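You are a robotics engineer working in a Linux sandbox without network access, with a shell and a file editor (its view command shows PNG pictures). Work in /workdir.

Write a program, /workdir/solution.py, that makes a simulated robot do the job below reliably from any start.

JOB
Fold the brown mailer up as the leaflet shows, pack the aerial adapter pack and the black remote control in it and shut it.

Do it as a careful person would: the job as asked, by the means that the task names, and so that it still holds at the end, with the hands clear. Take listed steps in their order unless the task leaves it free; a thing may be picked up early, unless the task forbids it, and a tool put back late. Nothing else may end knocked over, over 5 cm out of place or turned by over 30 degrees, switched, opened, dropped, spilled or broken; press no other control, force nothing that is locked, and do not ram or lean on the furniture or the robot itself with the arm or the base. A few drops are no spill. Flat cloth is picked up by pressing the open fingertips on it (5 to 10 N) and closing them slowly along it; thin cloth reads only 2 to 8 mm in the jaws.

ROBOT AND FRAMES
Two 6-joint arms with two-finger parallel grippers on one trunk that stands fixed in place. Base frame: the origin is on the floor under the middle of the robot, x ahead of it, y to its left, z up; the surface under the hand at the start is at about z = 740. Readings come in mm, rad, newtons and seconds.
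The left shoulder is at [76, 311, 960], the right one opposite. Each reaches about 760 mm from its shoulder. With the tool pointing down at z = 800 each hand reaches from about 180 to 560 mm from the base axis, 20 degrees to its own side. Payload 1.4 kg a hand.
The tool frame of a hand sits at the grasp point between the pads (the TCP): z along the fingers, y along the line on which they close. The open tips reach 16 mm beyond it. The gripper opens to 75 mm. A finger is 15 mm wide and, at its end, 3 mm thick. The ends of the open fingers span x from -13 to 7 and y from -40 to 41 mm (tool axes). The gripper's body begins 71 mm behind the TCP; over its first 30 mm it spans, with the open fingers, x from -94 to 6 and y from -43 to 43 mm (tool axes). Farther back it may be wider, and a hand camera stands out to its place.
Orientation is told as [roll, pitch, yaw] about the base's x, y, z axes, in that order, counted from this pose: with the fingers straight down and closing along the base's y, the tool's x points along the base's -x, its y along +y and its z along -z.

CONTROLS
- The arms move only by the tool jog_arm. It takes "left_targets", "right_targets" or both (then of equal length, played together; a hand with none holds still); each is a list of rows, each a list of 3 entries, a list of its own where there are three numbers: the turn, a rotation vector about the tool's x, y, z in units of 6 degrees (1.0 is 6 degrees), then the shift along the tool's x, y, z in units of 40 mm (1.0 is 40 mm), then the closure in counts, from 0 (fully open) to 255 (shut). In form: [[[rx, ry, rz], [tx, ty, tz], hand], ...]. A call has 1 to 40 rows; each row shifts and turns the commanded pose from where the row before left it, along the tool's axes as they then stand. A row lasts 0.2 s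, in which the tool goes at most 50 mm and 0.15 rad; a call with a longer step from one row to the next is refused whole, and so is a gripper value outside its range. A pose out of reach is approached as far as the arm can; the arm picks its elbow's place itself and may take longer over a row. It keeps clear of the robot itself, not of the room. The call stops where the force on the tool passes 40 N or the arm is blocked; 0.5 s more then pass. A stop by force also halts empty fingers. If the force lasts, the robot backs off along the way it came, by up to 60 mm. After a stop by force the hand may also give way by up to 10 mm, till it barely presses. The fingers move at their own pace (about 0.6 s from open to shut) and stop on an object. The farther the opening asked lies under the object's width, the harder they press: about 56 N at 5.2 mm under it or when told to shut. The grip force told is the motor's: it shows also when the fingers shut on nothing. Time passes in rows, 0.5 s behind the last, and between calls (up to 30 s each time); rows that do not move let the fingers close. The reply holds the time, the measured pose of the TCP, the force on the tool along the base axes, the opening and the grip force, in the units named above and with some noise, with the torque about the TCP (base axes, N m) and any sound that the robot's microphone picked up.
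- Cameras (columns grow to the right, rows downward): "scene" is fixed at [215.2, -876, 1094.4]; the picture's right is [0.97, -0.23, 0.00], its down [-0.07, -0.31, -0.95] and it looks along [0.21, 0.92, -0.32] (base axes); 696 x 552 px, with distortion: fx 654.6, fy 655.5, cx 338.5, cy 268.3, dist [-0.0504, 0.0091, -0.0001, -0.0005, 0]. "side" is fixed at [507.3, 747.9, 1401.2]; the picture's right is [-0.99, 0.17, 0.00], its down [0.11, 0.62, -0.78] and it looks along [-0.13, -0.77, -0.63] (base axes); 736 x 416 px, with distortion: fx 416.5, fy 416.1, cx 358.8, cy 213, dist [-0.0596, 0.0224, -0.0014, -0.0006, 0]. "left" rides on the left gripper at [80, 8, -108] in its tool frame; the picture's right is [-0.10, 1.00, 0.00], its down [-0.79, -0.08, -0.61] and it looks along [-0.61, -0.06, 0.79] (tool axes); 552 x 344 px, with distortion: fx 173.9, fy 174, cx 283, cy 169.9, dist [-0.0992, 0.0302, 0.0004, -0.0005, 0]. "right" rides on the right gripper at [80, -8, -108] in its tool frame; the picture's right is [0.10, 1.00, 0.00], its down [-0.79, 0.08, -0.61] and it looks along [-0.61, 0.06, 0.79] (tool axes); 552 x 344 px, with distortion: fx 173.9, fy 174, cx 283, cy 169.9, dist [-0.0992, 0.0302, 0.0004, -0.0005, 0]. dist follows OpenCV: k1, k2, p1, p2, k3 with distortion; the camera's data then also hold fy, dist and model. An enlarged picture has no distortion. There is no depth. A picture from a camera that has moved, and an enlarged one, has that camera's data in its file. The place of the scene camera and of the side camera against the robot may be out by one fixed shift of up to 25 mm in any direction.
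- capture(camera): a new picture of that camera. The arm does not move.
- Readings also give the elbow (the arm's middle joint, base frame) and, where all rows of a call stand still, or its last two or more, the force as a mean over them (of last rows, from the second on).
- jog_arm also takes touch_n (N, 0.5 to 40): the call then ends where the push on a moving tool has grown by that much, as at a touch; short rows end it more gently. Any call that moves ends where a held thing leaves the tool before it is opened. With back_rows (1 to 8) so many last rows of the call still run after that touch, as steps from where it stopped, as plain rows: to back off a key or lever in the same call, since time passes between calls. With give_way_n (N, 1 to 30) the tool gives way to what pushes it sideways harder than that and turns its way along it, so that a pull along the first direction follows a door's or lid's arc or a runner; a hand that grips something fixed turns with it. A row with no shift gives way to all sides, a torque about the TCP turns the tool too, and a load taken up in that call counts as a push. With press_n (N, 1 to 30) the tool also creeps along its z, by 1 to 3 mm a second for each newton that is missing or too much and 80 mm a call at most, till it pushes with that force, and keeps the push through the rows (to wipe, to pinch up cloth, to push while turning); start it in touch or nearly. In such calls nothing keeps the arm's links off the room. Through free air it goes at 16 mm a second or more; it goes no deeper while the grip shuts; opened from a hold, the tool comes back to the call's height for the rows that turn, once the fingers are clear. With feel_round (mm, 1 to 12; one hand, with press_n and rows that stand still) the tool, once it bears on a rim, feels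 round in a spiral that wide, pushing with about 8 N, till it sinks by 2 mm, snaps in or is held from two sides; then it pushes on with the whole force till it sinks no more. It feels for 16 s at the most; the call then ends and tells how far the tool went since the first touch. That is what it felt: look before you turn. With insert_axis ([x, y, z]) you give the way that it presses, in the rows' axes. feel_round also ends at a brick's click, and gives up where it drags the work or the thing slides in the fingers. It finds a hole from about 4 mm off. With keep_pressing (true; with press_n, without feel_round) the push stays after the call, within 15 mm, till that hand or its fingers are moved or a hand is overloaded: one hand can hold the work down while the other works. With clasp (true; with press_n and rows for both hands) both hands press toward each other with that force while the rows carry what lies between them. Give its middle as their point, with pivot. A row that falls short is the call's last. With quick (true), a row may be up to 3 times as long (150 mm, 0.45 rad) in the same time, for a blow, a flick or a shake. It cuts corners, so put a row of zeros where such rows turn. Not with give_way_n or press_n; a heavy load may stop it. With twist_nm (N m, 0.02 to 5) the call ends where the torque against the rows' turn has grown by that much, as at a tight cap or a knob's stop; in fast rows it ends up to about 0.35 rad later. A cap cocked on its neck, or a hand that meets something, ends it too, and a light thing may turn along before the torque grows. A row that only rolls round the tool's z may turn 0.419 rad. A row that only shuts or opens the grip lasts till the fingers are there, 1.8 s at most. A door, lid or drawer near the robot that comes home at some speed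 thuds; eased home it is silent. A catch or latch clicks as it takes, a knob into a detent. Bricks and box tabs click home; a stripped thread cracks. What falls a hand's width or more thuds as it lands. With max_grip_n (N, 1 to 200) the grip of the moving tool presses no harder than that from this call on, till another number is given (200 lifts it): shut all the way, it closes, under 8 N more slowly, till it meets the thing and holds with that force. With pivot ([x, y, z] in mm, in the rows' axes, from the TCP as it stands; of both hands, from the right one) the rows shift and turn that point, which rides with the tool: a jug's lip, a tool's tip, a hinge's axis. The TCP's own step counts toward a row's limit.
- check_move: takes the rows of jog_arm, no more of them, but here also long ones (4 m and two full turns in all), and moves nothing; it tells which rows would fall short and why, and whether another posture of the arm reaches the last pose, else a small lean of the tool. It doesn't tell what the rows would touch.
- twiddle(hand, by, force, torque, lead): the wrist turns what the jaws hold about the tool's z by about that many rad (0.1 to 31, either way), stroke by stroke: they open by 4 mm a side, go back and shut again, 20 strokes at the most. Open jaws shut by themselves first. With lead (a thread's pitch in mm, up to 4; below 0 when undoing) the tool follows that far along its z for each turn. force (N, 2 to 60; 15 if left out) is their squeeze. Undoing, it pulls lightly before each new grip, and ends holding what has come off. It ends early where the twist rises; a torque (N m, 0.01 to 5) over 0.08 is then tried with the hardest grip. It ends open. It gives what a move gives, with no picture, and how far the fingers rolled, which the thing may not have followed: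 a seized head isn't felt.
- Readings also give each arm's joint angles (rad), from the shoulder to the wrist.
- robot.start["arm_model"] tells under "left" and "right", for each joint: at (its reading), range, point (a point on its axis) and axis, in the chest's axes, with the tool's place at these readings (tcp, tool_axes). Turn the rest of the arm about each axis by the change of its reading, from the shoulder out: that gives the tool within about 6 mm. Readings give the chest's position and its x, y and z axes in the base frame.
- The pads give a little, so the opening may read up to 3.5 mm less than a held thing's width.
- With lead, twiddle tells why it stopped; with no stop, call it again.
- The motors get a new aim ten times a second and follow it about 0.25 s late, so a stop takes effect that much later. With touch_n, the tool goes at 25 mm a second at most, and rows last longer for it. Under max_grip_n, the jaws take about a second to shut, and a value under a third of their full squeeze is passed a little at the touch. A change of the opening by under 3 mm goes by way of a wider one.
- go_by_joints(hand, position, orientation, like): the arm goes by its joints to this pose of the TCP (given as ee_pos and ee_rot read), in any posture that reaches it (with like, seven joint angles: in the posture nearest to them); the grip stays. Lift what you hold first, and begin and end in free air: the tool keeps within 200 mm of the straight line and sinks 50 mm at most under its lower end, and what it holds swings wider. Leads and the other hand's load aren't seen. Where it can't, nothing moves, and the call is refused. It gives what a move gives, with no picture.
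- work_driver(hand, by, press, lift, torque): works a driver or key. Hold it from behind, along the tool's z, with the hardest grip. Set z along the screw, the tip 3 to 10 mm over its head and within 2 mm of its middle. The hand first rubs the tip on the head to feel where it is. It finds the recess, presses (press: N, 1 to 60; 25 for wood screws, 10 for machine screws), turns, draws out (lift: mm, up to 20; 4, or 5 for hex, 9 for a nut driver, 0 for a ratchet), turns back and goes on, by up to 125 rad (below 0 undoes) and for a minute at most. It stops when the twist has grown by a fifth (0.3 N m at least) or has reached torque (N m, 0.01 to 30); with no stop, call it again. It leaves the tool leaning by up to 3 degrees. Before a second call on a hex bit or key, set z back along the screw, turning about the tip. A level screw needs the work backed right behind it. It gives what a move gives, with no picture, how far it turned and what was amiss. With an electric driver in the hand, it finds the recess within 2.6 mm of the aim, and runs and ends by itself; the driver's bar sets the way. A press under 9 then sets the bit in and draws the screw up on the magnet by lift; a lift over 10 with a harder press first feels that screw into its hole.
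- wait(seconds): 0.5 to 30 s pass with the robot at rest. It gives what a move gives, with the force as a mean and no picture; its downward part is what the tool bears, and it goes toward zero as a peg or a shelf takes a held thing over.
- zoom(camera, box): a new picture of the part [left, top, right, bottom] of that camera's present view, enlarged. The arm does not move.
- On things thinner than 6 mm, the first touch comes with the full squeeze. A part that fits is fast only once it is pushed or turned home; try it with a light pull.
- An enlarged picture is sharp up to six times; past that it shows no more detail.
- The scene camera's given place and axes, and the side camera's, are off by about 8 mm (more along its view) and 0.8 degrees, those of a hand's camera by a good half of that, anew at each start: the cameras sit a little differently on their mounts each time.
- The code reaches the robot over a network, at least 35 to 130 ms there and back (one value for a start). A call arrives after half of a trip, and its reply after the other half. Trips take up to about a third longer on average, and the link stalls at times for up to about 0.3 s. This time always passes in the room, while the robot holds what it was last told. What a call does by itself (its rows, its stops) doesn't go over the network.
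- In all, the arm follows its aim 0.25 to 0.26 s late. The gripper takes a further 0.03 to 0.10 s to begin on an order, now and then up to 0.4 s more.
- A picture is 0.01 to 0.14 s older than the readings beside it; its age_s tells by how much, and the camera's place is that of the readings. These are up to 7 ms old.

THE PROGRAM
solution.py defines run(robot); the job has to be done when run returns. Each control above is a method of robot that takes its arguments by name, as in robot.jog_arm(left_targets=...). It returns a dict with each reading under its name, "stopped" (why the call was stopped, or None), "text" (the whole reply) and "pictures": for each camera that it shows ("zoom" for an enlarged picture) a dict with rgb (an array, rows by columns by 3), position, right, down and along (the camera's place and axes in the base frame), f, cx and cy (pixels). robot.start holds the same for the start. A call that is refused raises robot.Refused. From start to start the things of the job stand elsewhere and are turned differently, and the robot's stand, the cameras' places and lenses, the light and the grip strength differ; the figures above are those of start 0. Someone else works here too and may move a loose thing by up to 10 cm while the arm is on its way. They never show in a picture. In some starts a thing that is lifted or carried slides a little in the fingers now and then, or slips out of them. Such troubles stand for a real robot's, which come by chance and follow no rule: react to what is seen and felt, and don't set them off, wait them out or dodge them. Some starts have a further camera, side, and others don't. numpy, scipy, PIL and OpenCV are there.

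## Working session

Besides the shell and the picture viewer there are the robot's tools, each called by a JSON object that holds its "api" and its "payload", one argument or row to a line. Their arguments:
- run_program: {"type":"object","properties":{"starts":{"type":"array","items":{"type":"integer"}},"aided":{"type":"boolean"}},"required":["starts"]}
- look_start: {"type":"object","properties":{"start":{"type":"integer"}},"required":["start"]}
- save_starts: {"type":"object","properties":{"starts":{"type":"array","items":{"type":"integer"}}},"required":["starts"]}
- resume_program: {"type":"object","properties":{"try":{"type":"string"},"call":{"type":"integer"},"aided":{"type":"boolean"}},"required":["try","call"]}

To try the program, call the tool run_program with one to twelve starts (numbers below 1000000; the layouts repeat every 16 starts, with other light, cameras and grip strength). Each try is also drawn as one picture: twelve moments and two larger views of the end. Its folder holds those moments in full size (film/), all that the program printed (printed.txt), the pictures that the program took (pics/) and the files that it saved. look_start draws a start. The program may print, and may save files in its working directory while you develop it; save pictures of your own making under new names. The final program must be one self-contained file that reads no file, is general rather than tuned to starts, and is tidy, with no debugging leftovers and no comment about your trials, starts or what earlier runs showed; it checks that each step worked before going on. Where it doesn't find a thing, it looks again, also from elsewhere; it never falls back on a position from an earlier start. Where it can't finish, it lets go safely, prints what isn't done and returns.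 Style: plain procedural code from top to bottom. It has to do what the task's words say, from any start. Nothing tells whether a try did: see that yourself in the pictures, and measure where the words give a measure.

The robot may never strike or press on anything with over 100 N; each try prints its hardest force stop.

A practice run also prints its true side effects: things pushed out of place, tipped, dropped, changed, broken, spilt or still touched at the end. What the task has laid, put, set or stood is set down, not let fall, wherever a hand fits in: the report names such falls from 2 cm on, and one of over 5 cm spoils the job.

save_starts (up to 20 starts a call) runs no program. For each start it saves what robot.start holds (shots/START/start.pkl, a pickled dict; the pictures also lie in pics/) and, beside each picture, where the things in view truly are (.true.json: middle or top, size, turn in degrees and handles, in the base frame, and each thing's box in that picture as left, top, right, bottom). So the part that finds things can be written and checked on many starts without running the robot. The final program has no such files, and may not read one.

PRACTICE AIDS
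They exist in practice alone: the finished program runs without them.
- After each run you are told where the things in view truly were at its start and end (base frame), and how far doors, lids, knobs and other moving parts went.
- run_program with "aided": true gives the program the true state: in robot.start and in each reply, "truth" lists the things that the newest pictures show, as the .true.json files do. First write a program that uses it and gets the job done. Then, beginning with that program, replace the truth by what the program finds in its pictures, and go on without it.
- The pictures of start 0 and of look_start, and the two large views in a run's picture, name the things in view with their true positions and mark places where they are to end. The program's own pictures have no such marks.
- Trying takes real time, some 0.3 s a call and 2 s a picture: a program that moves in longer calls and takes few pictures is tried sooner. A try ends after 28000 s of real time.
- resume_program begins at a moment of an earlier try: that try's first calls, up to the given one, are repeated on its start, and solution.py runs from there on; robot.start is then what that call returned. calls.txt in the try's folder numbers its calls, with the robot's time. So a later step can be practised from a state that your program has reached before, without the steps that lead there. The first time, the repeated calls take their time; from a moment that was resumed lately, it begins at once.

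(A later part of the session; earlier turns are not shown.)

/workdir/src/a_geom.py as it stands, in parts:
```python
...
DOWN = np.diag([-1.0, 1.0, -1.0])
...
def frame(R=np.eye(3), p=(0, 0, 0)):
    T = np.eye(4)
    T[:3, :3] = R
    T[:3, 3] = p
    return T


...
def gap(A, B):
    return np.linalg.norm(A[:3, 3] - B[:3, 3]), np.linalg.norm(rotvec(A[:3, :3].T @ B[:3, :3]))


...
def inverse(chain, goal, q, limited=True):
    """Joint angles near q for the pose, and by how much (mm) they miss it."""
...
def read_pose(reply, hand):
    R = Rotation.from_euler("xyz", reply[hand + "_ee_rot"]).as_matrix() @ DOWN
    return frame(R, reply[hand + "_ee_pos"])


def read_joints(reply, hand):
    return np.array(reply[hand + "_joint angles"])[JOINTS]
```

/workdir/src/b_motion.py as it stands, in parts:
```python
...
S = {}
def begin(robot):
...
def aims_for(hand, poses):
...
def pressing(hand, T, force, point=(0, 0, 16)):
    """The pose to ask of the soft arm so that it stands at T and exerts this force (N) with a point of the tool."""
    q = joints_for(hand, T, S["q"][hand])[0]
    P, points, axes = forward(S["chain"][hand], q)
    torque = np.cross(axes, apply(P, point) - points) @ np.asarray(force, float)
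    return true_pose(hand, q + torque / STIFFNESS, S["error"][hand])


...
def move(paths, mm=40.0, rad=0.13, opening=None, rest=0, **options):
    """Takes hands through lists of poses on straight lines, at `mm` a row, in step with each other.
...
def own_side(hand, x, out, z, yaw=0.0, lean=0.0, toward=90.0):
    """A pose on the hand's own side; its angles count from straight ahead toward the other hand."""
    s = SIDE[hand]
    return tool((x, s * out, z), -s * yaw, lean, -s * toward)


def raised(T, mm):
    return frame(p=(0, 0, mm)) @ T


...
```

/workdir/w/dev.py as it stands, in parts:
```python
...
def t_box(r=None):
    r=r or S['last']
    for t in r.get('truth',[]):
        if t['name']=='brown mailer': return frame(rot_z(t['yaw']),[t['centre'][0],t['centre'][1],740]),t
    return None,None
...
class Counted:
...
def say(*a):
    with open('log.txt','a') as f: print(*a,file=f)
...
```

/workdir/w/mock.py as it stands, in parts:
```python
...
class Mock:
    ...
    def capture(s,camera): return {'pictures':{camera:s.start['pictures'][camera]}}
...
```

```bash
cd /workdir; cat src/d_steps.py src/h_job.py src/f_pack.py src/g_shut.py
```

```text
# ---------------------------------------------------------------- finding and placing the blank

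SURVEY = [(300, 330, 970, 0), (400, 170, 970, 0), (410, 135, 940, 90)]
GAUGING = [(330, 150, 820, 90), (380, 130, 810, 0, 60), (400, 110, 800, 0, 25, 0), (380, 110, 800, 90, 45)]


def both_look(*pose, opening=75):
    must(move({hand: [own_side(hand, *pose)] for hand in HANDS}, opening={hand: opening for hand in HANDS}, rest=1))
    return [look(hand) for hand in HANDS]


def find_blank(pics):
    B, match = spot_blank(pics)
    S["places"].append(vec(*B[:2, 3], yaw_of(B)))
    if match < 0.35 or not sight_blank(pics):
        raise Trouble("the flat mailer was not found")


def survey():
    pics = [pic for pose in SURVEY for pic in both_look(*pose)]
    find_blank(pics)
    for pose in GAUGING:
        sight_blank(both_look(*pose))
    for pic in pics:
        pic["pose"] = camera_at(pic, S["error"][pic["hand"]])
    return pics


def leaflet_foot(pics):
    """How far ahead the leaflet's stand begins."""
    votes = []
    for pic in pics:
        light, warmth = (from_above(pic, pic[k], 0) for k in ("light", "warmth"))
        bare = (np.abs(warmth) < 0.08) & (np.abs(MAP[..., 0] - 470) < 130) & (np.abs(MAP[..., 1]) < 400)
        if bare.sum() > 200:
            votes.append(np.maximum(light / np.median(light[bare]) - 1.18, warmth - 0.25).clip(-0.1, 0.1))
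    blank = on_blank((MAP - S["box"][:2, 3]) @ S["box"][:2, :2]).astype(np.uint8)
    printed = (mean_vote(votes) > 0) & (MAP[..., 0] > 560) & (np.abs(MAP[..., 1]) < 200) & (cv2.dilate(blank, np.ones((7, 7))) == 0)
    parts = cv2.connectedComponentsWithStats(printed.astype(np.uint8))[2][1:]
    return min([MAP[top, 0, 0] for _, top, width, _, _ in parts if width * MAP_STEP > 80], default=620.0)


def drag_path(A, B, far):
    """Places for the blank from A to B on which it stays short of x = far."""
    far = max(far, apply(A, BLANK_EDGE)[:, 0].max())
    path = []
    for t in np.linspace(0, 1, 25):
        T = blend(A @ frame(p=(0, 45, 0)), B @ frame(p=(0, 45, 0)), t) @ frame(p=(0, -45, 0))
        T[0, 3] -= max(0, apply(T, BLANK_EDGE)[:, 0].max() - far)
        path.append(T)
    return path


def drag_grips(path, far):
    """Two points of the blank, as far apart as can be, that the hands can follow along the path."""
    grid = np.stack(np.meshgrid(np.arange(-210, 211, 15.0), np.arange(-105, 271, 15.0)), -1).reshape(-1, 2)
    ring = 16 * np.array([(np.cos(a), np.sin(a)) for a in np.arange(8) * np.pi / 4])
    grid = grid[on_blank(grid[:, None] + ring).all(1)]
    grid = np.c_[grid, np.zeros(len(grid))]
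    tracks = np.array([apply(T, grid) for T in path])
    good = {}
    for hand in HANDS:
        reach = np.hypot(tracks[..., 0] - 76, tracks[..., 1] - 311 * SIDE[hand])
        good[hand] = np.flatnonzero(((tracks[..., 0] > 285) & (reach > 230) & (reach < 450) & (tracks[..., 0] < far - 70)).all(0))
    if not len(good["left"]) or not len(good["right"]):
        return None
    y = tracks[..., 1]
    apart = (y[:, good["left"], None] - y[:, None, good["right"]]).min(0)
    i, j = np.unravel_index(apart.argmax(), apart.shape)
    return {"left": grid[good["left"][i]], "right": grid[good["right"][j]]} if apart[i, j] > 125 else None


def drag_pass(path, grips):
    def tips(T, hand):
        x, y, z = apply(T, grips[hand])
        return own_side(hand, x, SIDE[hand] * y, z + CARD, 0, 20) @ frame(p=(0, 0, -16))

    def poses(hand):
        track = np.array([apply(T, grips[hand]) for T in path])
        way = np.gradient(track, axis=0) * len(track)
        pull = 0.55 * way / np.maximum(12, np.linalg.norm(way, axis=1))[:, None] - (0, 0, 1)
        first, last = tips(path[0], hand), tips(path[-1], hand)
        return ([raised(first, 10), first, pressing(hand, first, (0, 0, -13))]
                + [pressing(hand, tips(T, hand), 13 * f) for T, f in zip(path, pull)][::2]
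                + [pressing(hand, last, 13 * pull[-1]), last, raised(last, 30)])
    must(move({hand: [raised(tips(path[0], hand), 50)] for hand in HANDS}, opening={hand: 0 for hand in HANDS}))
    must(move({hand: poses(hand) for hand in HANDS}, mm=14))


def drag_blank(goal, far):
    """Slides the flat blank to its working place under the fingertips of both hands."""
    for _ in range(7):
        pics = both_look(350, 140, 900)
        B = search_mailer(pics, S["box"], {}, {})[0]
        S["places"].append(vec(*B[:2, 3], yaw_of(B)))
        if not sight_blank(pics):
            find_blank(pics + both_look(*SURVEY[0]))
        note("blank", goal)
        d, a = gap(S["box"], goal)
        if d < 16 and a < 0.1:
            return
        path, grips = drag_path(S["box"], goal, far), None
        while len(path) > 2 and not (grips := drag_grips(path, far)):
            path = path[:-2]
        if not grips:
            break
        drag_pass(path, grips)
        S["box"] = path[-1]; note(f"dragged {len(path)}")
    raise Trouble("the flat mailer could not be slid into place")


def relocate(label=""):
    """Looks at the mailer from both sides, and fits its place and its creases anew."""
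    pics = both_look(385, 215, 925, opening=0)
    free = [name for name in S["angles"]]
    B, angles = search_mailer(pics, S["box"], S["angles"], {name: (a - 24, a + 24) for name, a in S["angles"].items()})
    seen(label, pics, *fit_mailer(pics, B, angles, free))

# ---------------------------------------------------------------- the job


def lay_out():
    pics = survey(); note("surveyed")
    foot = max(600, leaflet_foot(pics)); dump("survey", "", pics); say("foot", foot)
    S["things"] = {name: find_thing(name, pics) for name in THINGS}
    for name in THINGS:
        if in_the_way(name):
            park(name)
    s = 1 if S["box"][1, 1] > 0 else -1
    S["foot"] = foot
    drag_blank(flat_at(min(400, foot - 242), -83 * s, 90 * s - 90), foot - 20); stage("placed")


def fold_walls():
    first, second = HANDS if S["box"][1, 1] > 0 else HANDS[::-1]
    fold_back_wall(first, second)
    relocate("back"); stage("back")
    fold_front_wall(second, first)
    relocate("front"); stage("front")
    turn_lid_away(second, 392)
    relocate("turned"); stage("turned")


def fold_sides():
    left, right = HANDS
    hold_front(left, right)
    fold_ears(right)
    let_go(left)
    relocate("ears"); stage("ears")
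    hold_front(right, left)
    fold_ears(left)
    roll_side(left, right)
    let_go(right)
    relocate("side"); stage("side")
    hold_front(left, right)
    roll_side(right, left)
    let_go(left)
    relocate("sides"); stage("sides")


def pack_things():
    for name in THINGS:
        pack(name)
        relocate("packed")
    stage("packed")


def shut():
    left, right = HANDS
    hold_lid(left)
    fold_wing(right)
    leave_wing(left)
    fold_wing(left)
    leave_wing(right); stage("wings")
    tuck_in(right, left)
    press_lid(right)
    S["angles"].update({"lid": 90, "tuck": 90, "wing+": 90, "wing-": 90})
    relocate("shut"); snap()

# ---------------------------------------------------------------- the things to pack

PARKED = (400, 425)
SLOT = {"aerial adapter pack": 28, "black remote control": -33}
PACKING_PITCH = 33


def thing_grip(T, pitch):
    """The tool's pose across a thing that lies at T, with the fin along T's first axis and raised by `pitch`."""
    R = DOWN @ rot((0, -np.radians(pitch), 0))
    return T @ frame(R, vec(-4, 0, 6) - R @ vec(0, 0, 16))


def hand_for(T):
    return HANDS[int(T[1, 3] < 0)]


def grip_for(T):
    """A pose in which the nearer hand can take a thing at T, and its pitch."""
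    for skew in (0, 10, -10, 20, -20):
        for pitch in (PACKING_PITCH, 15, 0, -20, 48):
            for yaw in sorted(wrap(yaw_of(T) + skew + vec(0, 180)), key=abs):
                grip = thing_grip(flat_at(*T[:2, 3], yaw), pitch)
                if reaches(hand_for(T), grip) and reaches(hand_for(T), raised(grip, 60)):
                    return grip, pitch
    raise Trouble("a thing to be packed lies out of reach")


def find_thing(name, pics=()):
    pics = list(pics)
    for pose in (None, (300, 330, 970), (420, 300, 960), (380, 330, 960, -70), (380, 260, 960, 50)):
        pics += both_look(*pose) if pose else []
        if pics and (T := spot_thing(pics, name)) is not None:
            return T
    raise Trouble(f"the {name} was not found")


def rest_pose(hand):
    return own_side(hand, 350, 300, 890)


def take(name):
    """Grips a thing, after a look from close by. Returns the hand, its pose and its pitch."""
    for _ in range(6):
        T = S["things"][name]
        hand, (grip, pitch) = hand_for(T), grip_for(T)
        must(move({hand: [rest_pose(hand), raised(grip, 60)]}, opening={hand: 75}, rest=1))
        pic = look(hand); seen_thing(name, [pic], T)
        seen = spot_thing([pic], name, T)
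        S["things"][name] = find_thing(name) if seen is None else seen
        if seen is None or hand_for(seen) != hand or gap(seen, T)[0] > 25:
            continue
        over, (grip, pitch) = grip, grip_for(seen)
        if gap(over, grip)[1] > 0.5:
            continue
        must(move({hand: [raised(grip, 35), grip]}, mm=15))
        width = jaws(hand, 0, 7, max_grip_n=30); note("taken")
        if abs(width - THINGS[name][1] + 1) < 4:
            S["loaded"] = True
            return hand, grip, pitch
        jaws(hand, 75, 3, max_grip_n=200)
        must(move({hand: [raised(grip, 80)]}, mm=25))
    raise Trouble(f"the {name} could not be gripped")


def bear(hand, name, path, **options):
    """Moves a hand that holds a thing. Tells whether it still does."""
    why = move({hand: path}, **options)
    if "held thing left" not in (why or ""):
        must(why)
    return not why and S["last"][hand + "_width"] > THINGS[name][1] - 7


def release(hand, name, spare):
    S["loaded"] = False
    jaws(hand, THINGS[name][1] + spare, 3, max_grip_n=200)


def park(name):
    """Sets a thing down beside the working space."""
    for _ in range(4):
        hand, grip, pitch = take(name)
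        goal = flat_at(PARKED[0], PARKED[1] * SIDE[hand], 0)
        put = thing_grip(goal, pitch)
        kept = bear(hand, name, [raised(grip, 16), raised(put, 16)], mm=25, rad=0.1) and bear(hand, name, [put], mm=8, rest=1)
        release(hand, name, 25); note("parked")
        S["things"][name] = goal if kept else flat_at(*fingertip(hand)[:2], yaw_of(where(hand)))
        must(move({hand: [raised(where(hand), 50), rest_pose(hand)]}, mm=30))
        if kept:
            return
    raise Trouble(f"the {name} could not be set aside")


def in_the_way(name):
    length, width, _ = THINGS[name]
    corners = apply(S["things"][name], [(s * length / 2, t * width / 2, 0) for s in (1, -1) for t in (1, -1)])
    return np.abs(corners[:, 1]).min() < 385 or grip_for(S["things"][name])[1] != PACKING_PITCH


def pack(name):
    hand, grip, pitch = take(name)
    put = thing_grip(S["box"] @ frame(rot_z(90), (SLOT[name], 0, CARD)), pitch)
    front = frame(p=S["box"][:3, :3] @ (0, -42, 90)) @ put
    aside = frame(p=(0, 150 * SIDE[hand], 0)) @ front
    bear(hand, name, [raised(grip, 16), frame(p=(0, 80 * SIDE[hand], -70)) @ aside, aside, front, raised(put, 80)], mm=30); note("carried")
    seen_thing(name, [look(hand)], put, "held")
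    bear(hand, name, [raised(put, 30), put, frame(p=S["box"][:3, :3] @ (0, 5, 0)) @ put], mm=12); note("set")
    release(hand, name, 8)
    must(move({hand: [raised(put, 30), raised(put, 50) @ frame(p=(0, 0, -50))]}, mm=20)); note("released")
    seen_thing(name, [look(hand)], put, "packed")
    must(move({hand: [aside]}))

# ---------------------------------------------------------------- shutting

LID_HINGE = (56.5, 64.4)
LID_LENGTH = 109.6


def on_tuck(u, lid, tuck, r, off):
    """The point r from the tuck flap's crease and `off` outside it."""
    a, b = np.radians((lid, lid + tuck))
    crease = LID_HINGE + LID_LENGTH * vec(-np.sin(a), np.cos(a))
    return vec(u, *(crease + r * vec(-np.sin(b), np.cos(b)) + off * vec(np.cos(b), np.sin(b))))


def pitched(T, point, angle):
    """The pose T turned toward the front wall, about a line along u through a point of the mailer's frame."""
    return S["box"] @ turn_about(vec(*point), vec(1, 0, 0), np.radians(angle)) @ inv(S["box"]) @ T


def wing_grip(u=50, v=0, w=137, lid=0):
    """The hand's pose at the lid's side edge, with the middle of its fingertips v behind the lid's plane."""
    return pitched(tip((u, LID_HINGE[0] + v, w), 0, 55, 180), (0, *LID_HINGE), lid)


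def hold_lid(hand):
    """Pinches the lid over its flat wing."""
    S["flip"] = -SIDE[hand]
    must(move({hand: [wing_grip(215, -10, 160), wing_grip(160, -8, 125), wing_grip(57, -6, 125)]}, opening={hand: 60}, mm=25))
    jaws(hand, 0, 4)
    must(move({hand: [wing_grip(57, 0, 125)]}, mm=10)); note("lid held")


def fold_wing(hand):
    """Turns the wing in by a pinch, then squeezes it flat against the lid and keeps hold of both."""
    def turned(a, back=0):
        u, v = rot_z(-a)[:2, 0] * 26
        return tip((82 + u, LID_HINGE[0] + v, 122), 180 - a, 48, 180 - a) @ frame(p=(0, 0, -back))
    S["flip"] = -SIDE[hand]
    must(move({hand: [tip((200, 20, 170), 120, 45, 180), turned(0, 70), turned(0)]}, opening={hand: 55}, mm=25))
    jaws(hand, 0, 4); note("wing pinched")
    must(move({hand: [turned(a) for a in range(0, 126, 25)]}, rest=2)); note("wing turned")
    must(move({hand: [turned(a) for a in (100, 75)]}))
    jaws(hand, 40)
    around = [turned(75, 70), tip((190, 0, 170), 90, 45, 170), tip((190, 40, 150), 20, 50, 180), wing_grip(150, 5)]
    must(move({hand: around}, opening={hand: [40, 40, 70, 70]}, mm=30)); note("wing free")
    must(move({hand: [wing_grip(82, 3), wing_grip(45, 3)]}, mm=12)); note("swept")
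    jaws(hand, 0, 6)
    must(move({hand: [wing_grip()]}, mm=12)); note("squeezed")


def leave_wing(hand):
    """Opens away from the lid, so that the wing springs free, and draws out sideways."""
    S["flip"] = -SIDE[hand]
    path = [wing_grip(), wing_grip(58, -27), wing_grip(150, -27), wing_grip(190, -15, 150)]
    must(move({hand: path}, mm=14, opening={hand: [0, 70, 70, 70]})); note("left wing")


def tuck_in(folder, holder):
    """One hand leads the lid down; the other creases the tuck flap and keeps it in till it is behind the front wall."""
    def led(lid, u=50, v=-2, w=135):
        S["flip"] = -1
        T = wing_grip(u, v, w, lid)
        S["flip"] = 1
        return T

    def given(lid):
        """How far the holder, and the mailer with it, stands off its place."""
        du, dv, dw = S["box"][:3, :3].T @ (fingertip(holder) - apply(led(lid), (0, 0, 16)))
        return frame(p=S["box"][:3, :3] @ (0, dv + dw * min(np.tan(np.radians(lid)), 1), 0))

    def at(lid, tuck, r, off=2):
        p = on_tuck(5, lid, tuck, r, off)
        return pitched(tip(p, 180, 25, 180), p, np.clip(lid + tuck - 135, 0, 28))

    def push(was, lid, tuck, aim, r, newtons):
        T = given(was) @ at(lid, aim, r)
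        force = S["box"][:3, :3] @ rot((np.radians(lid + min(tuck + 6, 108)), 0, 0)) @ (0, -newtons, 0)
        braced = pressing(holder, led(lid), -0.6 * force, apply(inv(led(lid)) @ T, (0, 0, 16)))
        must(move({folder: [pressing(folder, T, force)], holder: [pressing(holder, braced, (0, 0, -4))]}, mm=8, rad=0.08))
        _, v, w = apply(inv(given(lid) @ S["box"]), fingertip(folder)) - on_tuck(0, lid, 0, 0, 0)
        tuck = np.degrees(np.arctan2(-v, w)) % 360 - lid; note(f"lid {lid} tuck {tuck:.0f} r {np.hypot(v, w):.0f} {newtons:.1f}")
        return tuck
    S["box"] = flat_at(450, 25, -90)
    must(move({holder: [pressing(holder, led(a), (0, 0, -4)) for a in np.linspace(8, 46, 5)]}, mm=8, rad=0.08)); note("leaned")
    over = [tip((200, -20, 170), yaw, 45, 180) for yaw in (0, 90, 180)] + [tip((120, -45, 200), 180, 30, 180)]
    must(move({folder: over + [given(46) @ at(46, 0, 38, 25)]}, opening={folder: 0})); note("above tuck")
    tuck, newtons = 0, 5
    for _ in range(16):
        aim = min(tuck + 12, 120)
        tuck = push(46, 46, tuck, aim, 38, newtons)
        if tuck > 112:
            break
        newtons = min(newtons + np.clip((aim - tuck) / 8, -0.7, 1), 8)
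    snap(r=150, c=(0, 0, 90))
    for was, lid, r in ((46, 53, 38), (53, 60, 36), (60, 66, 32), (66, 70, 28)):
        push(was, lid, 108, 120, r, newtons + 0.5)
    snap(r=150, c=(0, 0, 90))
    off = [given(70) @ T for T in (at(66, 105, 26), at(66, 85, 24, 6), at(62, 60, 30, 18))]
    must(move({folder: off, holder: [pressing(holder, led(71), (0, 0, -6))]}, mm=10)); note("off tuck")
    top = given(70) @ tip(on_tuck(10, 70, 180, 24, -2), 180, 25, 180)
    must(move({folder: [raised(top, 25), top, pushing(folder, top, (0, 0, -7))]}, mm=12)); note("on top")
    jaws(holder, S["last"][holder + "_width"] + 5); note("opened")
    must(move({holder: [led(69, 100, 3, 145), led(66, 170, 20, 170)]}, mm=10)); note("out")


def press_lid(hand):
    """Presses the lid down till it lies level with the walls."""
    u, v, w = apply(inv(S["box"]), fingertip(hand))
    for newtons in (3, 4.5, 6, 8, 10):
        must(move({hand: [pushing(hand, tip((u, v - 4, 66), 180, 25, 180), (0, 0, -newtons))]}, mm=6)); note(f"pressed {newtons}")
        if fingertip(hand)[2] < TABLE + 66:
            break
    must(move({hand: [raised(where(hand), 90)]}, mm=12)); note("shut")
```

```bash
cd /workdir; cat w/dev.py w/f1.py w/f2.py w/build.sh; for s in 17 24; do echo == $s; head -n 30 runs/078_start$s/log.txt | cut -c1-200; done
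```

```text
# ---- dev helpers
import pickle, time, os
np.set_printoptions(precision=1, suppress=True, linewidth=200)
SHORT={'front wall':'front','back wall':'back','lid':'lid','tuck flap':'tuck'}
for a_,b_ in (('right','+'),('left','-')):
    SHORT.update({a_+' front ear':'front ear'+b_,a_+' back ear':'back ear'+b_,a_+' outer wall':'outer'+b_,a_+' wall top':'top'+b_,a_+' inner wall':'inner'+b_,a_+' lid wing':'wing'+b_})
def t_angles(r=None):
    r=r or S['last']
    return {SHORT[t['name'][13:]]:t['now'] for t in r.get('truth',[]) if 'now' in t}
def t_box(r=None):
    r=r or S['last']
    for t in r.get('truth',[]):
        if t['name']=='brown mailer': return frame(rot_z(t['yaw']),[t['centre'][0],t['centre'][1],740]),t
    return None,None
def snap(cam="scene",r=190,c=(0,20,40)):
    p=S['robot'].start['pictures'].get(cam) or pickle.load(open('/workdir/shots/%d/start.pkl'%(int(os.getcwd().split('start')[-1])%16 if 'start' in os.getcwd() else 15),'rb'))['pictures'][cam]
    x=project(p,apply(inv(camera_pose(p))@S['box'],[c]))[0]
    d=np.linalg.norm(apply(S['box'],c)-p['position']);k=r*p['f']/d
    H,W=p['rgb'].shape[:2]
    b=[int(max(0,x[0]-k)),int(max(0,x[1]-k*H/W)),int(min(W,x[0]+k)),int(min(H,x[1]+k*H/W))]
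    return S['robot'].zoom(camera=cam,box=b)['pictures']['zoom']
class Counted:
    def __init__(s,robot,n=0): s.r=robot;s.n=n;s.start=robot.start;s.Refused=robot.Refused
    def __getattr__(s,k):
        def f(**a):
            s.n+=1
            return getattr(s.r,k)(**a)
        return f
def mark(name):
    pickle.dump(({k:v for k,v in S.items() if k!='robot'},S['robot'].n,S['robot'].start),open(f'mark_{name}.pkl','wb'))
    say(f'MARK {name} call {S["robot"].n}')
def restore(robot,run,name,resync=False):
    import glob
    d,n,start=pickle.load(open(glob.glob(f'/workdir/runs/{run}*/mark_{name}.pkl')[0],'rb'))
    S.clear();S.update(d);S.setdefault('clicks',0);S['robot']=Counted(robot,n);S['robot'].start=start
    S['last']=robot.start if 'left_ee_pos' in robot.start else S['robot'].wait(seconds=0.5)
    if resync:
        for h in HANDS: S['aim'][h]=read_pose(S['last'],h);S['q'][h]=read_joints(S['last'],h)
    return S['robot']
LOG=[]
PREV={}
def note(t,want=None):
    r=S['last'];B=S['box'];o=f"{t} t={r['time_s']:.0f}"
    if r['stopped']:o+=' STOP '+str(r['stopped'])[:90]
    for k,v in r.items():
        if 'out of reach' in k or 'sound' in k or 'hear' in k: o+=f' [{k[:25]}: {v}]'
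    for h in HANDS:
        w=inv(B)@where(h)
        if h in PREV and gap(PREV[h],where(h))[0]<2.5 and abs(PREV[h+'w']-r[h+'_width'])<1: continue
        PREV[h]=where(h);PREV[h+'w']=r[h+'_width']
        o+=f" {h[0].upper()}{np.round(apply(w,(0,0,16))).astype(int)}F{np.round(np.array(r[h+'_wrist_force'])@B[:3,:3]).astype(int)}w{r[h+'_width']:.0f}g{r[h+'_finger_force']:.0f}".replace('  ',' ').replace('[ ','[')
    b,t=t_box()
    if t:
        D=inv(B)@frame(p=S.get('delta',(0,0,0)))@b
        o+=f" off{D[0,3]:.0f},{D[1,3]:.0f},{yaw_of(D):.0f},z{t['centre'][2]-741:.0f},t{t.get('tilt')} "+' '.join(f"{k.replace(' ear','E')}={v:.0f}" for k,v in sorted(t_angles().items()) if abs(v-PREV.get(k,0))>1.5);PREV.update({k:v for k,v in t_angles().items() if abs(v-PREV.get(k,0))>1.5})
    if want is not None: D=inv(want)@B;o+=f" vs wanted {D[0,3]:.0f},{D[1,3]:.0f},{yaw_of(D):.0f}"
    say(o)
def say(*a):
    with open('log.txt','a') as f: print(*a,file=f)
def run(robot):
    import traceback
    try: main(robot)
    except Exception as e:
        say('EXC',repr(e)[:200],[f'{f.name}:{f.line[:50]}' for f in traceback.extract_tb(e.__traceback__)[-3:] if f.name!='must'])
        try: note('fail');snap()
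        except Exception: pass
    S['log']=[]
    mark('end')
def close_up(hand,P,k=40):
    """zoom of the hand's camera on the base-frame point P"""
    if 'cam' not in S: S['cam']={}
    if hand not in S['cam']: S['cam'][hand]={a:b for a,b in look(hand).items() if a in('f','fy','cx','cy','dist','mount')}
    p=dict(S['cam'][hand],hand=hand,q=read_joints(S['last'],hand));x=project(p,apply(inv(camera_at(p,S['error'][hand])),[P]))[0]
    return S['robot'].zoom(camera=hand,box=[int(max(0,x[0]-k)),int(max(0,x[1]-k*.62)),int(min(552,x[0]+k)),int(min(344,x[1]+k*.62))])
def brief(t,names,hand=None):
    r=S['last'];B=S['box'];a=t_angles();o=t+' '+' '.join(f"{n}={a.get(n,np.nan):.0f}" for n in names)
    if r['stopped']:o+=' STOP '+str(r['stopped'])[:60]
    for k,v in r.items():
        if 'out of reach' in k or 'sound' in k or 'hear' in k: o+=f' [{k[:25]}: {v}]'
    for h in ([hand] if hand else HANDS):
        o+=f" {h[0].upper()}{np.round(apply(inv(B)@where(h),(0,0,16))).astype(int)}F{np.round(np.array(r[h+'_wrist_force'])@B[:3,:3]).astype(int)}w{r[h+'_width']:.0f}"
    b,t=t_box()
    if t: D=inv(B)@b;o+=f" off{D[0,3]:.0f},{D[1,3]:.0f},{yaw_of(D):.0f},t{t.get('tilt')}"
    say(o)
def t_thing(name):
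    for cam in ('side','scene'):
        for t in S['robot'].capture(camera=cam).get('truth',[]):
            if name in t['name']: return vec(*t['centre'][:2]),(t['yaw']+90*(t['size'][1]>t['size'][0])+90)%180-90,t
def absolute():
    for h in HANDS:
        A=S['aim'][h];q=np.array(S['last'][h+'_joint angles'])
        try: S['last']=S['robot'].go_by_joints(hand=h,position=A[:3,3].tolist(),orientation=Rotation.from_matrix(A[:3,:3]@DOWN).as_euler('xyz').tolist(),like=q.tolist())
        except Exception as e: say('absolute',h,str(e)[:200])
TRUTH={}
def light_pic(p): return {k:v for k,v in p.items() if k not in('warmth','brown','light','votes','dbg')}
def look(hand):
    r=S["robot"].capture(camera=hand)
    for t in r.get('truth',[]): TRUTH[t['name']]=t
    return prepare(r["pictures"][hand], hand)
def dump(kind,label,pics,**k):
    S['nd']=S.get('nd',0)+1
    pickle.dump(dict(label=label,pics=[light_pic(p) for p in pics],truth=list(TRUTH.values()),box=S['box'],angles=dict(S['angles']),flip=S.get('flip'),S={a:S[a] for a in('chain','error','usual')},**k),open(f'd_{kind}_{S["nd"]:02d}_{label.replace(" ","_")}.pkl','wb'))
    TRUTH.clear()
USE_TRUTH=False
def seen(label,pics,B,angles,share):
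    r={'truth':list(TRUTH.values())};W=t_box(r)[0];a=t_angles(r);dump('box',label,pics,delta=S.get('delta'))
    if W is None: S['box']=B;say('SEEN',label,round(share,2));return
    W=frame(p=S.get('delta',(0,0,0)))@W;D=inv(W)@B;P=inv(S['box'])@W
    say(f"SEEN {label} drift{P[0,3]:.0f},{P[1,3]:.0f},{yaw_of(P):.0f} at {W[0,3]:.0f},{W[1,3]:.0f},{yaw_of(W):.0f} err{D[0,3]:.1f},{D[1,3]:.1f},{yaw_of(D):.1f} sh{share:.2f} "+' '.join(f"{k.replace(' ear','E')}={a.get(k,np.nan):.0f}({v-a.get(k,np.nan):+.0f})" for k,v in angles.items() if abs(v-a.get(k,v))>8 or k in('back','front') and k in a))
    S['box']=W if USE_TRUTH else B
def glance(label):
    pics=[look(h) for h in HANDS]
    seen(label,pics,*fit_mailer(pics,S['box'],S['angles'],list(S['angles'])))
def seen_thing(name,pics,near,label='hover'):
    t=TRUTH.get(name);dump('thing',label,pics,name=name,near=near)
    if t is None: say('THING',label,name[:6],'no truth');return
    W=flat_at(*t['centre'][:2],t['yaw']+90*(t['size'][1]>t['size'][0]))
    if label!='hover':
        D=inv(frame(p=S.get('delta',(0,0,0))))@S['box'];D=inv(D)@W;say(f"THING {label} {name[:6]} at {D[0,3]:.0f},{D[1,3]:.0f},{wrap(2*yaw_of(D)-180)/2:.0f} z{t['centre'][2]-740:.0f} tilt{t['tilt']}");return
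    T=spot_thing(pics,name,near);say('THING',name[:6],W[:2,3],round(S['dbg'],2),None if T is None else ((inv(W)@T)[:2,3].round(1),round(wrap(2*yaw_of(inv(W)@T))/2)))
def stage(name):
    b,t=t_box()
    if name=='placed' and t: S['delta']=(S['box'][:3,3]-b[:3,3])
    mark(name)
def main(robot):
    robot=Counted(robot);begin(robot)
    lay_out();fold_walls();fold_sides();pack_things();shut()
def main(robot):
    import os
    n=os.getcwd().split('start')[-1]
    robot=restore(robot,'076_start'+n,'back')
    first, second = HANDS if S["box"][1, 1] > 0 else HANDS[::-1]
    fold_front_wall(second, first)
    relocate("front"); stage("front")
    turn_lid_away(second, 392)
    relocate("turned"); stage("turned")
    fold_sides();pack_things();shut()
#!/bin/bash
# usage: build.sh main.py   -> solution.py = src/[a-y]_*.py + main
cd /workdir; cat src/[a-y]_*.py "$@" > solution.py; python3 -m py_compile solution.py && echo built
== 17
surveyed t=25 L[-125  29  49]F[0 -1 -1]w75g0 R[52 -57 49]F[0 -1 0]w75g0 off1,1,0,z0,t0 
foot 732.0
THING aerial [ 354. -286.] 0.83 (array([-0.4, -0.9]), -1)
taken t=40 R[206 -161  6]F[0 0 -1]w44g26 off1,1,0,z0,t0 
parked t=47 R[354 -183  7]F[0 0 1]w70g0 off1,1,0,z0,t0 
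THING black  [441. 231.] 0.94 (array([ 0.5, -0.8]), 0)
taken t=60 L[-217 137  6]F[0 -1 0]w39g29 R[221 -171 134]F[0 0 1]w70g0 off1,1,0,z0,t0 
parked t=66 L[-413 182  7]F[0 -1 0]w65g0 off1,1,0,z0,t0 
blank t=70 L[-176  19 146]F[-1 -1 0]w75g0 R[76 -102 144]F[0 0 0]w74g0 off1,1,0,z0,t0  vs wanted 9,57,-64
dragged 25 t=83 L[-105  92  31]F[0 0 -1]w0g45 R[14 -91 30]F[0 0 0]w0g45 off5,-1,-14,z1,t0 
blank t=85 L[-108 202 141]F[2 0 0]w75g0 R[-39 -68 140]F[-1 1 0]w74g0 off1,-0,-0,z1,t0  vs wanted 4,-0,-14
dragged 25 t=97 L[-63 254 31]F[0 1 0]w0g44 R[-16 -92 29]F[2 0 -1]w0g39 off10,1,3,z1,t0 
blank t=98 L[-49 225 143]F[0 0 0]w75g0 R[-61 -56 140]F[-1 0 0]w75g0 off1,-0,0,z1,t0  vs wanted 9,1,3
MARK placed call 51
push t=109 L[-83 184  3]F[-6 9 4]w63g5 R[-59 90 -3]F[0 -5 27]w0g44 off0,0,0,z1,t0 
up t=112 L[-84 168 45]F[-2 10 4]w63g6 off0,0,0,z1,t0 lid=34 wing-=5
held t=121 L[1 307 10]F[0 -1 0]w0g43 R[-15 -28 -2]F[1 -2 24]w0g44 off0,0,0,z0,t0 lid=10
under t=126 L[2 105 72]F[-1 5 4]w0g43 off0,0,0,z0,t0 back=25 lid=72 wing-=1
at 62 t=128 L[2 79 59]F[1 3 0]w0g43 off0,0,0,z0,t0 lid=115
at 90 t=129 L[0 54 59]F[0 2 1]w0g43 off0,0,0,z0,t0 back=23 lid=131
at 120 t=131 L[0 26 56]F[2 0 4]w0g43 off0,0,0,z0,t0 back=30 lid=136 wing+=-2 wing-=-2
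over t=140 L[0 -6 30]F[0 0 4]w0g43 off-1,3,-3,z0,t0 back=58 lid=139 tuck=-46 wing+=-12 wing-=-11
back t=146 L[-12 145 47]F[1 -1 -1]w0g43 R[-2 -98 71]F[-2 1 1]w0g44 off-1,3,-3,z0,t0 back=27 lid=86 tuck=-39 wing+=-6 wing-=-4
SEEN back drift-1,3,-3 at 408,-79,0 err0.5,0.3,0.6 sh0.42 back=27(+36) lid=86(-76) backE-=0(-12)
MARK back call 68
over t=155 L[-6 15 178]F[1 -2 0]w0g43 R[48 -170  57]F[0 0 0]w0g44 off-0,-0,-1,z0,t0 
tilt t=158 L[-6 149 172]F[1 -1 1]w0g43 off-0,2,-1,z14,t14 lid=76
held t=169 L[-63 35 -3]F[1 -4 32]w0g43 R[49 -111  2]F[2 -1 -1]w0g45 off-0,-9,-1,z4,t4 front=8
EXC Trouble('a move was cut short: stopped in row 1 (left hand): the arm was blocked (hand on something outside); the commanded pose is now the measured one') ['fold_front_wall:bend_wall(folder, -1, 4
fail t=171 off-0,-9,0,z4,t4 
== 24
surveyed t=25 L[29 128 49]F[-2 1 1]w75g0 R[-25 -63 50]F[-1 0 2]w75g0 off-0,-1,-0,z0,t0 
foot 664.0
THING aerial [ 444. -325.] 0.82 (array([-2. , -0.1]), 0)
taken t=40 R[-27 -295  8]F[-1 0 2]w44g31 off-0,-1,-0,z0,t0 
parked t=45 R[-96 -382  8]F[0 1 0]w70g0 off-0,-1,-0,z0,t0 
THING black  [373. 340.] 0.87 (array([-3.1,  3.9]), -3)
taken t=58 L[82 368  7]F[-1 0 0]w40g26 R[-106 -249 135]F[0 0 0]w70g0 off-0,-1,-0,z0,t0 
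parked t=63 L[131 438  8]F[0 0 0]w64g0 off-0,-1,-0,z0,t0 
blank t=67 L[11 175 145]F[-1 2 0]w74g0 R[-64 -93 144]F[-1 -1 0]w74g0 off-0,-0,-0,z0,t0  vs wanted -14,50,15
dragged 25 t=78 L[-32 257 31]F[-2 1 1]w0g39 R[-106 -91  31]F[2 1 -2]w0g42 off4,-5,-2,z1,t0 
blank t=80 L[-64 224 142]F[1 0 -1]w75g0 R[-54 -57 146]F[-1 -1 -1]w75g0 off-0,-1,0,z1,t0  vs wanted 4,-4,-2
MARK placed call 45
push t=91 L[-85 183  4]F[-3 11 5]w63g5 R[-62 89 -3]F[2 -3 27]w0g42 off0,0,0,z1,t0 
up t=94 L[-86 169 44]F[-7 13 4]w63g6 off0,0,0,z1,t0 lid=33 wing-=5
held t=102 L[1 307 11]F[0 0 1]w0g41 R[-19 -29 -2]F[1 0 24]w0g41 off0,0,0,z0,t0 lid=9
under t=108 L[4 109 67]F[0 3 1]w0g42 off0,-1,-1,z0,t0 back=44 lid=25 wing-=1
at 62 t=110 L[3 81 63]F[1 5 1]w0g42 off0,-1,-1,z0,t0 back=65 lid=15
at 90 t=111 L[3 54 66]F[3 3 1]w0g42 off0,-1,-1,z0,t0 back=90
at 120 t=112 L[1 31 49]F[-2 2 3]w0g42 off0,-1,-1,z0,t0 back=117
over t=119 L[-3 12 28]F[0 1 5]w0g42 R[-19 -32 -3]F[-1 -2 28]w0g41 off-2,-10,0,z0,t0 back=144 backE+=-26 backE-=-26 lid=-1
back t=124 L[-8 141 50]F[0 0 0]w0g42 R[-3 -100  70]F[0 0 0]w0g42 off-2,-10,0,z0,t0 back=78
SEEN back drift-2,-10,0 at 402,-97,-2 err-1.6,-0.2,0.4 sh0.73 back=78(-0) backE+=0(-24)
MARK back call 62
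over t=134 L[-7 15 180]F[1 -3 1]w0g42 R[46 -172  59]F[-1 1 0]w0g42 off2,0,-0,z0,t0 
tilt t=137 L[-6 148 171]F[0 0 0]w0g41 off0,6,-0,z8,t4 back=65 backE+=-20 backE-=-19
EXC Trouble('a move was cut short: stopped in row 22 (left hand): the arm was blocked (hand on something outside); the commanded pose is now the measured one') ['fold_walls:fold_front_wall(second, fir
fail t=148 STOP stopped in row 22 (left hand): the arm was blocked (hand on something outside); the comman L[-58 36  9]F[0 0 2]w0g41 R[47 -115  1]F[0 -1 0]w0g42 off1,-1,-0,z3,t2 back=73 backE-=-16
MARK end call 68
```

```bash
cd /workdir; for s in 18 19 21 23 27 28; do echo == $s; sed -n '/MARK placed/,/MARK front/p' runs/078_start$s/log.txt | grep -v "^push\|^up\|MARK\|EXC\|^fail" | cut -c1-150 | sed 's/F\[[^]]*\]w[0-9]*g[0-9]*//g' | head -n 16; done; ls runs/078_start17 runs/078_start17/film
```

```text
== 18
held t=116 L[1 307 11] R[-18 -28 -1] off0,0,0,z0,t0 lid=8
under t=121 L[4 109 69] off0,0,0,z0,t0 back=41 lid=36 wing-=1
at 62 t=122 L[4 79 66] off0,0,0,z0,t0 back=68 lid=21
at 90 t=124 L[4 53 68] off0,0,0,z0,t0 back=91 lid=20
at 120 t=125 L[3 28 54] off0,0,0,z0,t0 back=118 lid=18
over t=132 L[-6 19 7] off0,0,0,z0,t0 back=161 backE+=-77 backE-=-77 lid=-22
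back t=138 L[-1 134 59] R[-2 -99 79] off0,0,0,z0,t0 back=92 backE+=-41 backE-=-41 lid=-1
SEEN back drift0,0,0 at 394,-86,-1 err-1.1,-0.0,-0.1 sh0.93 back=92(+1) backE+=0(-41)
over t=148 L[1 20 204] R[46 -171  61] off1,0,0,z0,t0 
tilt t=151 L[1 150 181] off-0,8,0,z19,t10 back=74 backE+=-37 backE-=-36 lid=-3
held t=161 L[-53 19  2] R[46 -109  6] off-3,4,-1,z0,t0 back=85 backE-=-33 front=11
at 62 t=163 R[46 -85 44] off-2,5,-1,z0,t0 front=52
at 90 t=164 R[47 -59 54] off-2,5,-1,z0,t0 front=83
at 120 t=166 R[48 -35 48] off-2,5,-1,z0,t0 backE+=-34 front=111
over t=172 R[42 -18  8] off-3,5,-1,z0,t0 front=160 frontE+=-68 frontE-=-74
== 19
held t=96 L[17 -30 -1] R[-1 306 11] off0,0,-0,z0,t0 lid=8
under t=101 R[-2 107 63] off0,0,-0,z0,t0 back=45 lid=20 wing+=1
at 62 t=102 R[-1 81 61] off0,0,-0,z0,t0 back=65 lid=14
at 90 t=103 R[-2 54 67] off0,0,-0,z0,t0 back=89
at 120 t=105 R[-1 32 50] off0,0,-0,z0,t0 back=115
over t=111 R[4 17 11] off0,0,-0,z0,t0 back=161 backE+=-77 backE-=-77 lid=-23
back t=118 L[3 -98 79] R[2 134 58] off0,0,-0,z0,t0 back=91 backE+=-41 backE-=-41 lid=-4
SEEN back drift0,0,-0 at 370,75,180 err0.3,-0.3,0.4 sh0.94 back=91(-0) backE+=0(-41)
over t=127 L[-45 -171  60] R[0 20 206] off-0,0,-0,z0,t0 
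tilt t=130 R[0 151 181] off5,11,2,z13,t8 back=74 backE+=-34 backE-=-35
held t=140 L[-45 -111  7] R[55 19 8] off7,3,2,z0,t0 back=82 backE+=-32 front=11
at 62 t=142 L[-46 -84 45] off7,4,2,z0,t0 front=55
at 90 t=143 L[-47 -59 53] off7,4,2,z0,t0 front=85
at 120 t=145 L[-48 -33 47] off7,4,2,z0,t0 backE-=-33 front=115
over t=146 [left hand out of reach, a: row 4 (row 4: the arm would meet the other arm; short by 12.0 mm and 0.052 rad)] L[-46 -25 31] o
== 21
held t=87 L[19 -29 -1] R[-1 307 12] off1,-0,0,z0,t0 lid=9
under t=92 R[-4 108 70] off-0,-2,0,z0,t0 back=40 lid=35 wing+=1
at 62 t=94 R[-4 81 69] off-0,-2,0,z0,t0 back=64 lid=23
at 90 t=95 R[-3 53 72] off-0,-2,0,z0,t0 back=87 lid=20
at 120 t=96 R[-3 24 60] off-0,-2,0,z0,t0 back=116 lid=17
over t=105 L[20 -32 -2] R[-1 -12 33] off2,-9,-1,z0,t0 back=153 backE+=-57 backE-=-57 lid=-11
back t=111 L[2 -98 72] R[7 141 52] off2,-9,-1,z0,t0 back=90 backE+=-41 backE-=-41 lid=-1
SEEN back drift2,-9,-1 at 390,91,-179 err1.0,-0.5,-0.0 sh0.90 back=90(+1) backE-=0(-41)
over t=120 L[-45 -171  61] R[7 16 184] off-1,0,0,z0,t0 
tilt t=123 R[8 147 176] off0,10,1,z15,t7 back=72 backE+=-34 backE-=-36 lid=-3
held t=133 L[-47 -111  2] R[59 35 -1] off4,9,3,z0,t0 back=82 backE+=-32 front=5
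at 62 t=135 L[-51 -87 41] off3,11,2,z0,t0 front=45
at 90 t=136 L[-49 -59 50] off3,11,2,z0,t0 front=77
at 120 t=138 L[-49 -35 40] off3,11,2,z0,t0 front=108
over t=144 L[-43 -18  5] off3,11,2,z0,t0 front=159 frontE+=-72 frontE-=-66
front t=148 L[-45 -134  54] off3,11,2,z0,t0 front=90 frontE+=-38 frontE-=-35
== 23
held t=104 L[20 -29 -1] R[0 307 12] off0,0,-0,z0,t0 lid=9
under t=109 R[-4 107 67] off0,0,-0,z0,t0 back=45 lid=27 wing+=1
at 62 t=111 R[-2 81 62] off0,0,-0,z0,t0 back=66 lid=17
at 90 t=112 R[-2 55 64] off0,0,-0,z0,t0 back=89 lid=16
at 120 t=114 R[0 32 49] off0,0,-0,z0,t0 back=116
over t=120 R[6 21 5] off0,0,-0,z0,t0 back=161 backE+=-76 backE-=-76 lid=-21
back t=127 L[ 2 -100  79] R[4 134 59] off0,0,-0,z0,t0 back=92 backE+=-40 backE-=-40 lid=-1
SEEN back drift0,0,-0 at 391,78,-178 err1.5,-0.1,0.4 sh0.89 back=92(+1) backE+=0(-42)
over t=137 L[-45 -170  61] R[-1 20 205] off-2,0,-0,z0,t0 
tilt t=140 R[1 152 182] off-1,9,-0,z18,t10 back=74 backE+=-35 backE-=-35 lid=-3
held t=150 L[-45 -111  6] R[54 21 2] off1,3,1,z0,t0 back=84 backE+=-33 front=10
at 62 t=152 L[-47 -85 44] off0,4,1,z0,t0 front=52
at 90 t=154 L[-47 -58 53] off0,4,1,z0,t0 front=83
at 120 t=155 L[-47 -34 47] off0,4,-0,z0,t0 front=112
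over t=161 L[-41 -19  8] off0,4,-0,z0,t0 front=160 frontE+=-75 frontE-=-71
front t=165 L[-44 -135  59] off0,4,-0,z0,t0 front=90 frontE+=-39 frontE-=-38
== 27
held t=117 L[0 306 12] R[-21 -30 -4] off-1,-0,-0,z0,t0 lid=8
under t=122 L[3 108 67] R[-21 -32 -4] off0,-5,-1,z0,t0 back=38 lid=31 wing-=1
at 62 t=123 L[2 82 62] off0,-5,-1,z0,t0 back=59 lid=19
at 90 t=124 L[0 56 66] off0,-5,-1,z0,t0 back=84 lid=17
at 120 t=126 L[-1 27 55] off0,-5,-1,z0,t0 back=113 lid=16
over t=132 L[-11 21  6] off0,-5,-1,z0,t0 back=156 backE+=-59 backE-=-59 lid=-15
back t=139 L[-5 136 59] R[-1 -99 79] off0,-5,-1,z0,t0 back=87 backE+=-33 backE-=-33 lid=-1
SEEN back drift0,-5,-1 at 393,-95,-6 err-0.9,-0.7,-0.2 sh0.93 back=87(+0) backE-=0(-34)
over t=148 L[-1 19 200] R[46 -169  61] off1,1,0,z0,t0 
tilt t=151 L[-1 151 180] off1,9,0,z14,t8 back=71 backE+=-28 backE-=-27
held t=161 L[-55 21  1] R[47 -109  5] off1,-0,0,z0,t0 back=84 backE-=-25 front=14
at 62 t=163 R[49 -83 41] off2,1,0,z0,t0 front=56
at 90 t=164 R[49 -58 48] off2,1,0,z0,t0 front=86
at 120 t=166 R[49 -34 43] off2,1,0,z0,t0 front=116
over t=172 R[41 -15  8] off2,1,0,z0,t0 front=161 frontE+=-72 frontE-=-77
front t=176 R[44 -134  57] off2,1,0,z0,t0 front=91 frontE+=-38 frontE-=-41
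== 28
held t=86 L[19 -29 -1] R[-2 306 12] off0,0,0,z0,t0 lid=9
under t=91 R[-6 108 67] off-0,-1,0,z0,t0 back=42 lid=27 wing+=1
at 62 t=93 R[-4 81 62] off-0,-1,0,z0,t0 back=64 lid=16
at 90 t=94 R[-3 55 65] off-0,-1,0,z0,t0 back=88
at 120 t=96 R[-1 32 46] off-0,-1,0,z0,t0 back=116
over t=102 R[6 20 6] off-0,-1,0,z0,t0 back=160 backE+=-75 backE-=-75 lid=-22
back t=109 L[-1 -99 76] R[1 134 59] off-0,-1,0,z0,t0 back=91 backE+=-39 backE-=-39 lid=-2
SEEN back drift-0,-1,0 at 399,82,-177 err0.9,-0.2,-0.1 sh0.88 back=91(+1)
over t=118 L[-47 -170  60] R[1 20 202] off-1,0,0,z0,t0 
tilt t=122 R[0 151 181] off0,8,0,z18,t10 back=74 backE+=-34 backE-=-34
held t=132 L[-45 -110  5] R[53 20 2] off3,2,2,z0,t0 back=84 backE+=-31 front=12
at 62 t=134 L[-48 -85 42] off2,3,1,z0,t0 front=52
at 90 t=135 L[-48 -58 53] off2,4,1,z0,t0 front=84
at 120 t=136 L[-48 -32 47] off2,4,1,z0,t0 front=115
over t=142 L[-41 -16 10] off2,4,1,z0,t0 front=160 frontE+=-73 frontE-=-67
front t=146 L[-45 -135  59] off2,4,1,z0,t0 front=90 frontE+=-39 frontE-=-36
runs/078_start17:
calls.txt
d_box_04_back.pkl
d_survey_01_.pkl
d_thing_02_hover.pkl
d_thing_03_hover.pkl
film
film.png
log.txt
mark_back.pkl
mark_end.pkl
mark_placed.pkl
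pics
printed.txt
solution.py

runs/078_start17/film:
00_0s.png
01_17s.png
02_35s.png
03_47s.png
04_60s.png
05_73s.png
06_88s.png
07_105s.png
08_121s.png
09_138s.png
10_155s.png
11_172s.png
```

```bash
cd /workdir; grep -h "blocked" runs/*/log.txt | cut -c1-170 | sed 's/the commanded.*//' | sort | uniq -c | sort -rn | head -20; sed -n 60,70p runs/078_start24/calls.txt | cut -c1-260
cat > w/x1.py <<'EOF'
def main(robot):
    robot=Counted(robot);begin(robot)
    B=t_box(robot.start)[0]
    if B is None: B=t_box(robot.capture(camera='scene'))[0]
    S['box']=B;say(B[:3,3])
    def st(t,h):
        r=S['last'];d,a=gap(S['aim'][h],read_pose(r,h));dq=inverse(S['chain'][h],S['aim'][h],S['q'][h],limited=False)[0]-read_joints(r,h)
        say(f"{t} t={r['time_s']:.1f} gap {d:.0f} {a:.2f} dq {np.round(np.degrees(dq))} F {np.round(r[h+'_wrist_force'])} {str(r['stopped'])[:50]}")
    for h,pose in (('right',(380,30,741,0,45)),('left',(400,0,741,0,0)),('right',(420,0,741,0,16,30))):
        T=own_side(h,*pose)@frame(p=(0,0,-16))
        move({h:[raised(T,120),raised(T,20),T]},opening={h:0},mm=25);st('touch',h)
        for f in (14,18,21,24,26,28,30,32,34):
            A=aims_for(h,[pressing(h,T,(0,0,-f))])[0];want=gap(A,read_pose(S['last'],h))
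            why=move({h:[pressing(h,T,(0,0,-f))]},mm=12,rest=10);st(f'f{f} want {want[0]:.0f} {want[1]:.2f}',h)
            if why: break
        move({h:[raised(T,120),own_side(h,330,300,950)]},mm=25);st('air',h)
        A=S['aim'][h];q=np.array(S['last'][h+'_joint angles'])
        S['last']=robot.go_by_joints(hand=h,position=A[:3,3].tolist(),orientation=Rotation.from_matrix(A[:3,:3]@DOWN).as_euler('xyz').tolist(),like=q.tolist());st('synced',h)
        say(S['last']['text'][:200].replace('\n',' '))
        move({h:[own_side(h,330,300,900),own_side(h,330,300,950)]},mm=25);st('air',h)
EOF
w/build.sh w/dev.py w/x1.py
```

```text
      1 fail t=148 STOP stopped in row 22 (left hand): the arm was blocked (hand on something outside); the comman L[-58 36  9]F[0 0 2]w0g41 R[47 -115  1]F[0 -1 0]w0g42 off1,-1,-
      1 fail t=119 STOP stopped in row 40 (right hand): the arm was blocked (hand on something outside); the comma L[18 -24 10]F[0 0 0]w0g36 R[-4 -10 33]F[2 2 4]w0g36 off-1,-10,-
      1 EXC Trouble('a move was cut short: stopped in row 22 (left hand): the arm was blocked (hand on something outside); 
      1 EXC Trouble('a move was cut short: stopped in row 1 (left hand): the arm was blocked (hand on something outside); 
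      1 <run_path>.Trouble: a move was cut short: stopped in row 40 (right hand): the arm was blocked (hand on something outside); 
60 127.0 s jog_arm
61 127.1 s capture
62 127.3 s capture
63 133.7 s jog_arm
64 137.0 s jog_arm
65 139.3 s jog_arm
66 142.0 s jog_arm
67 147.7 s jog_arm
68 147.8 s zoom
built
```

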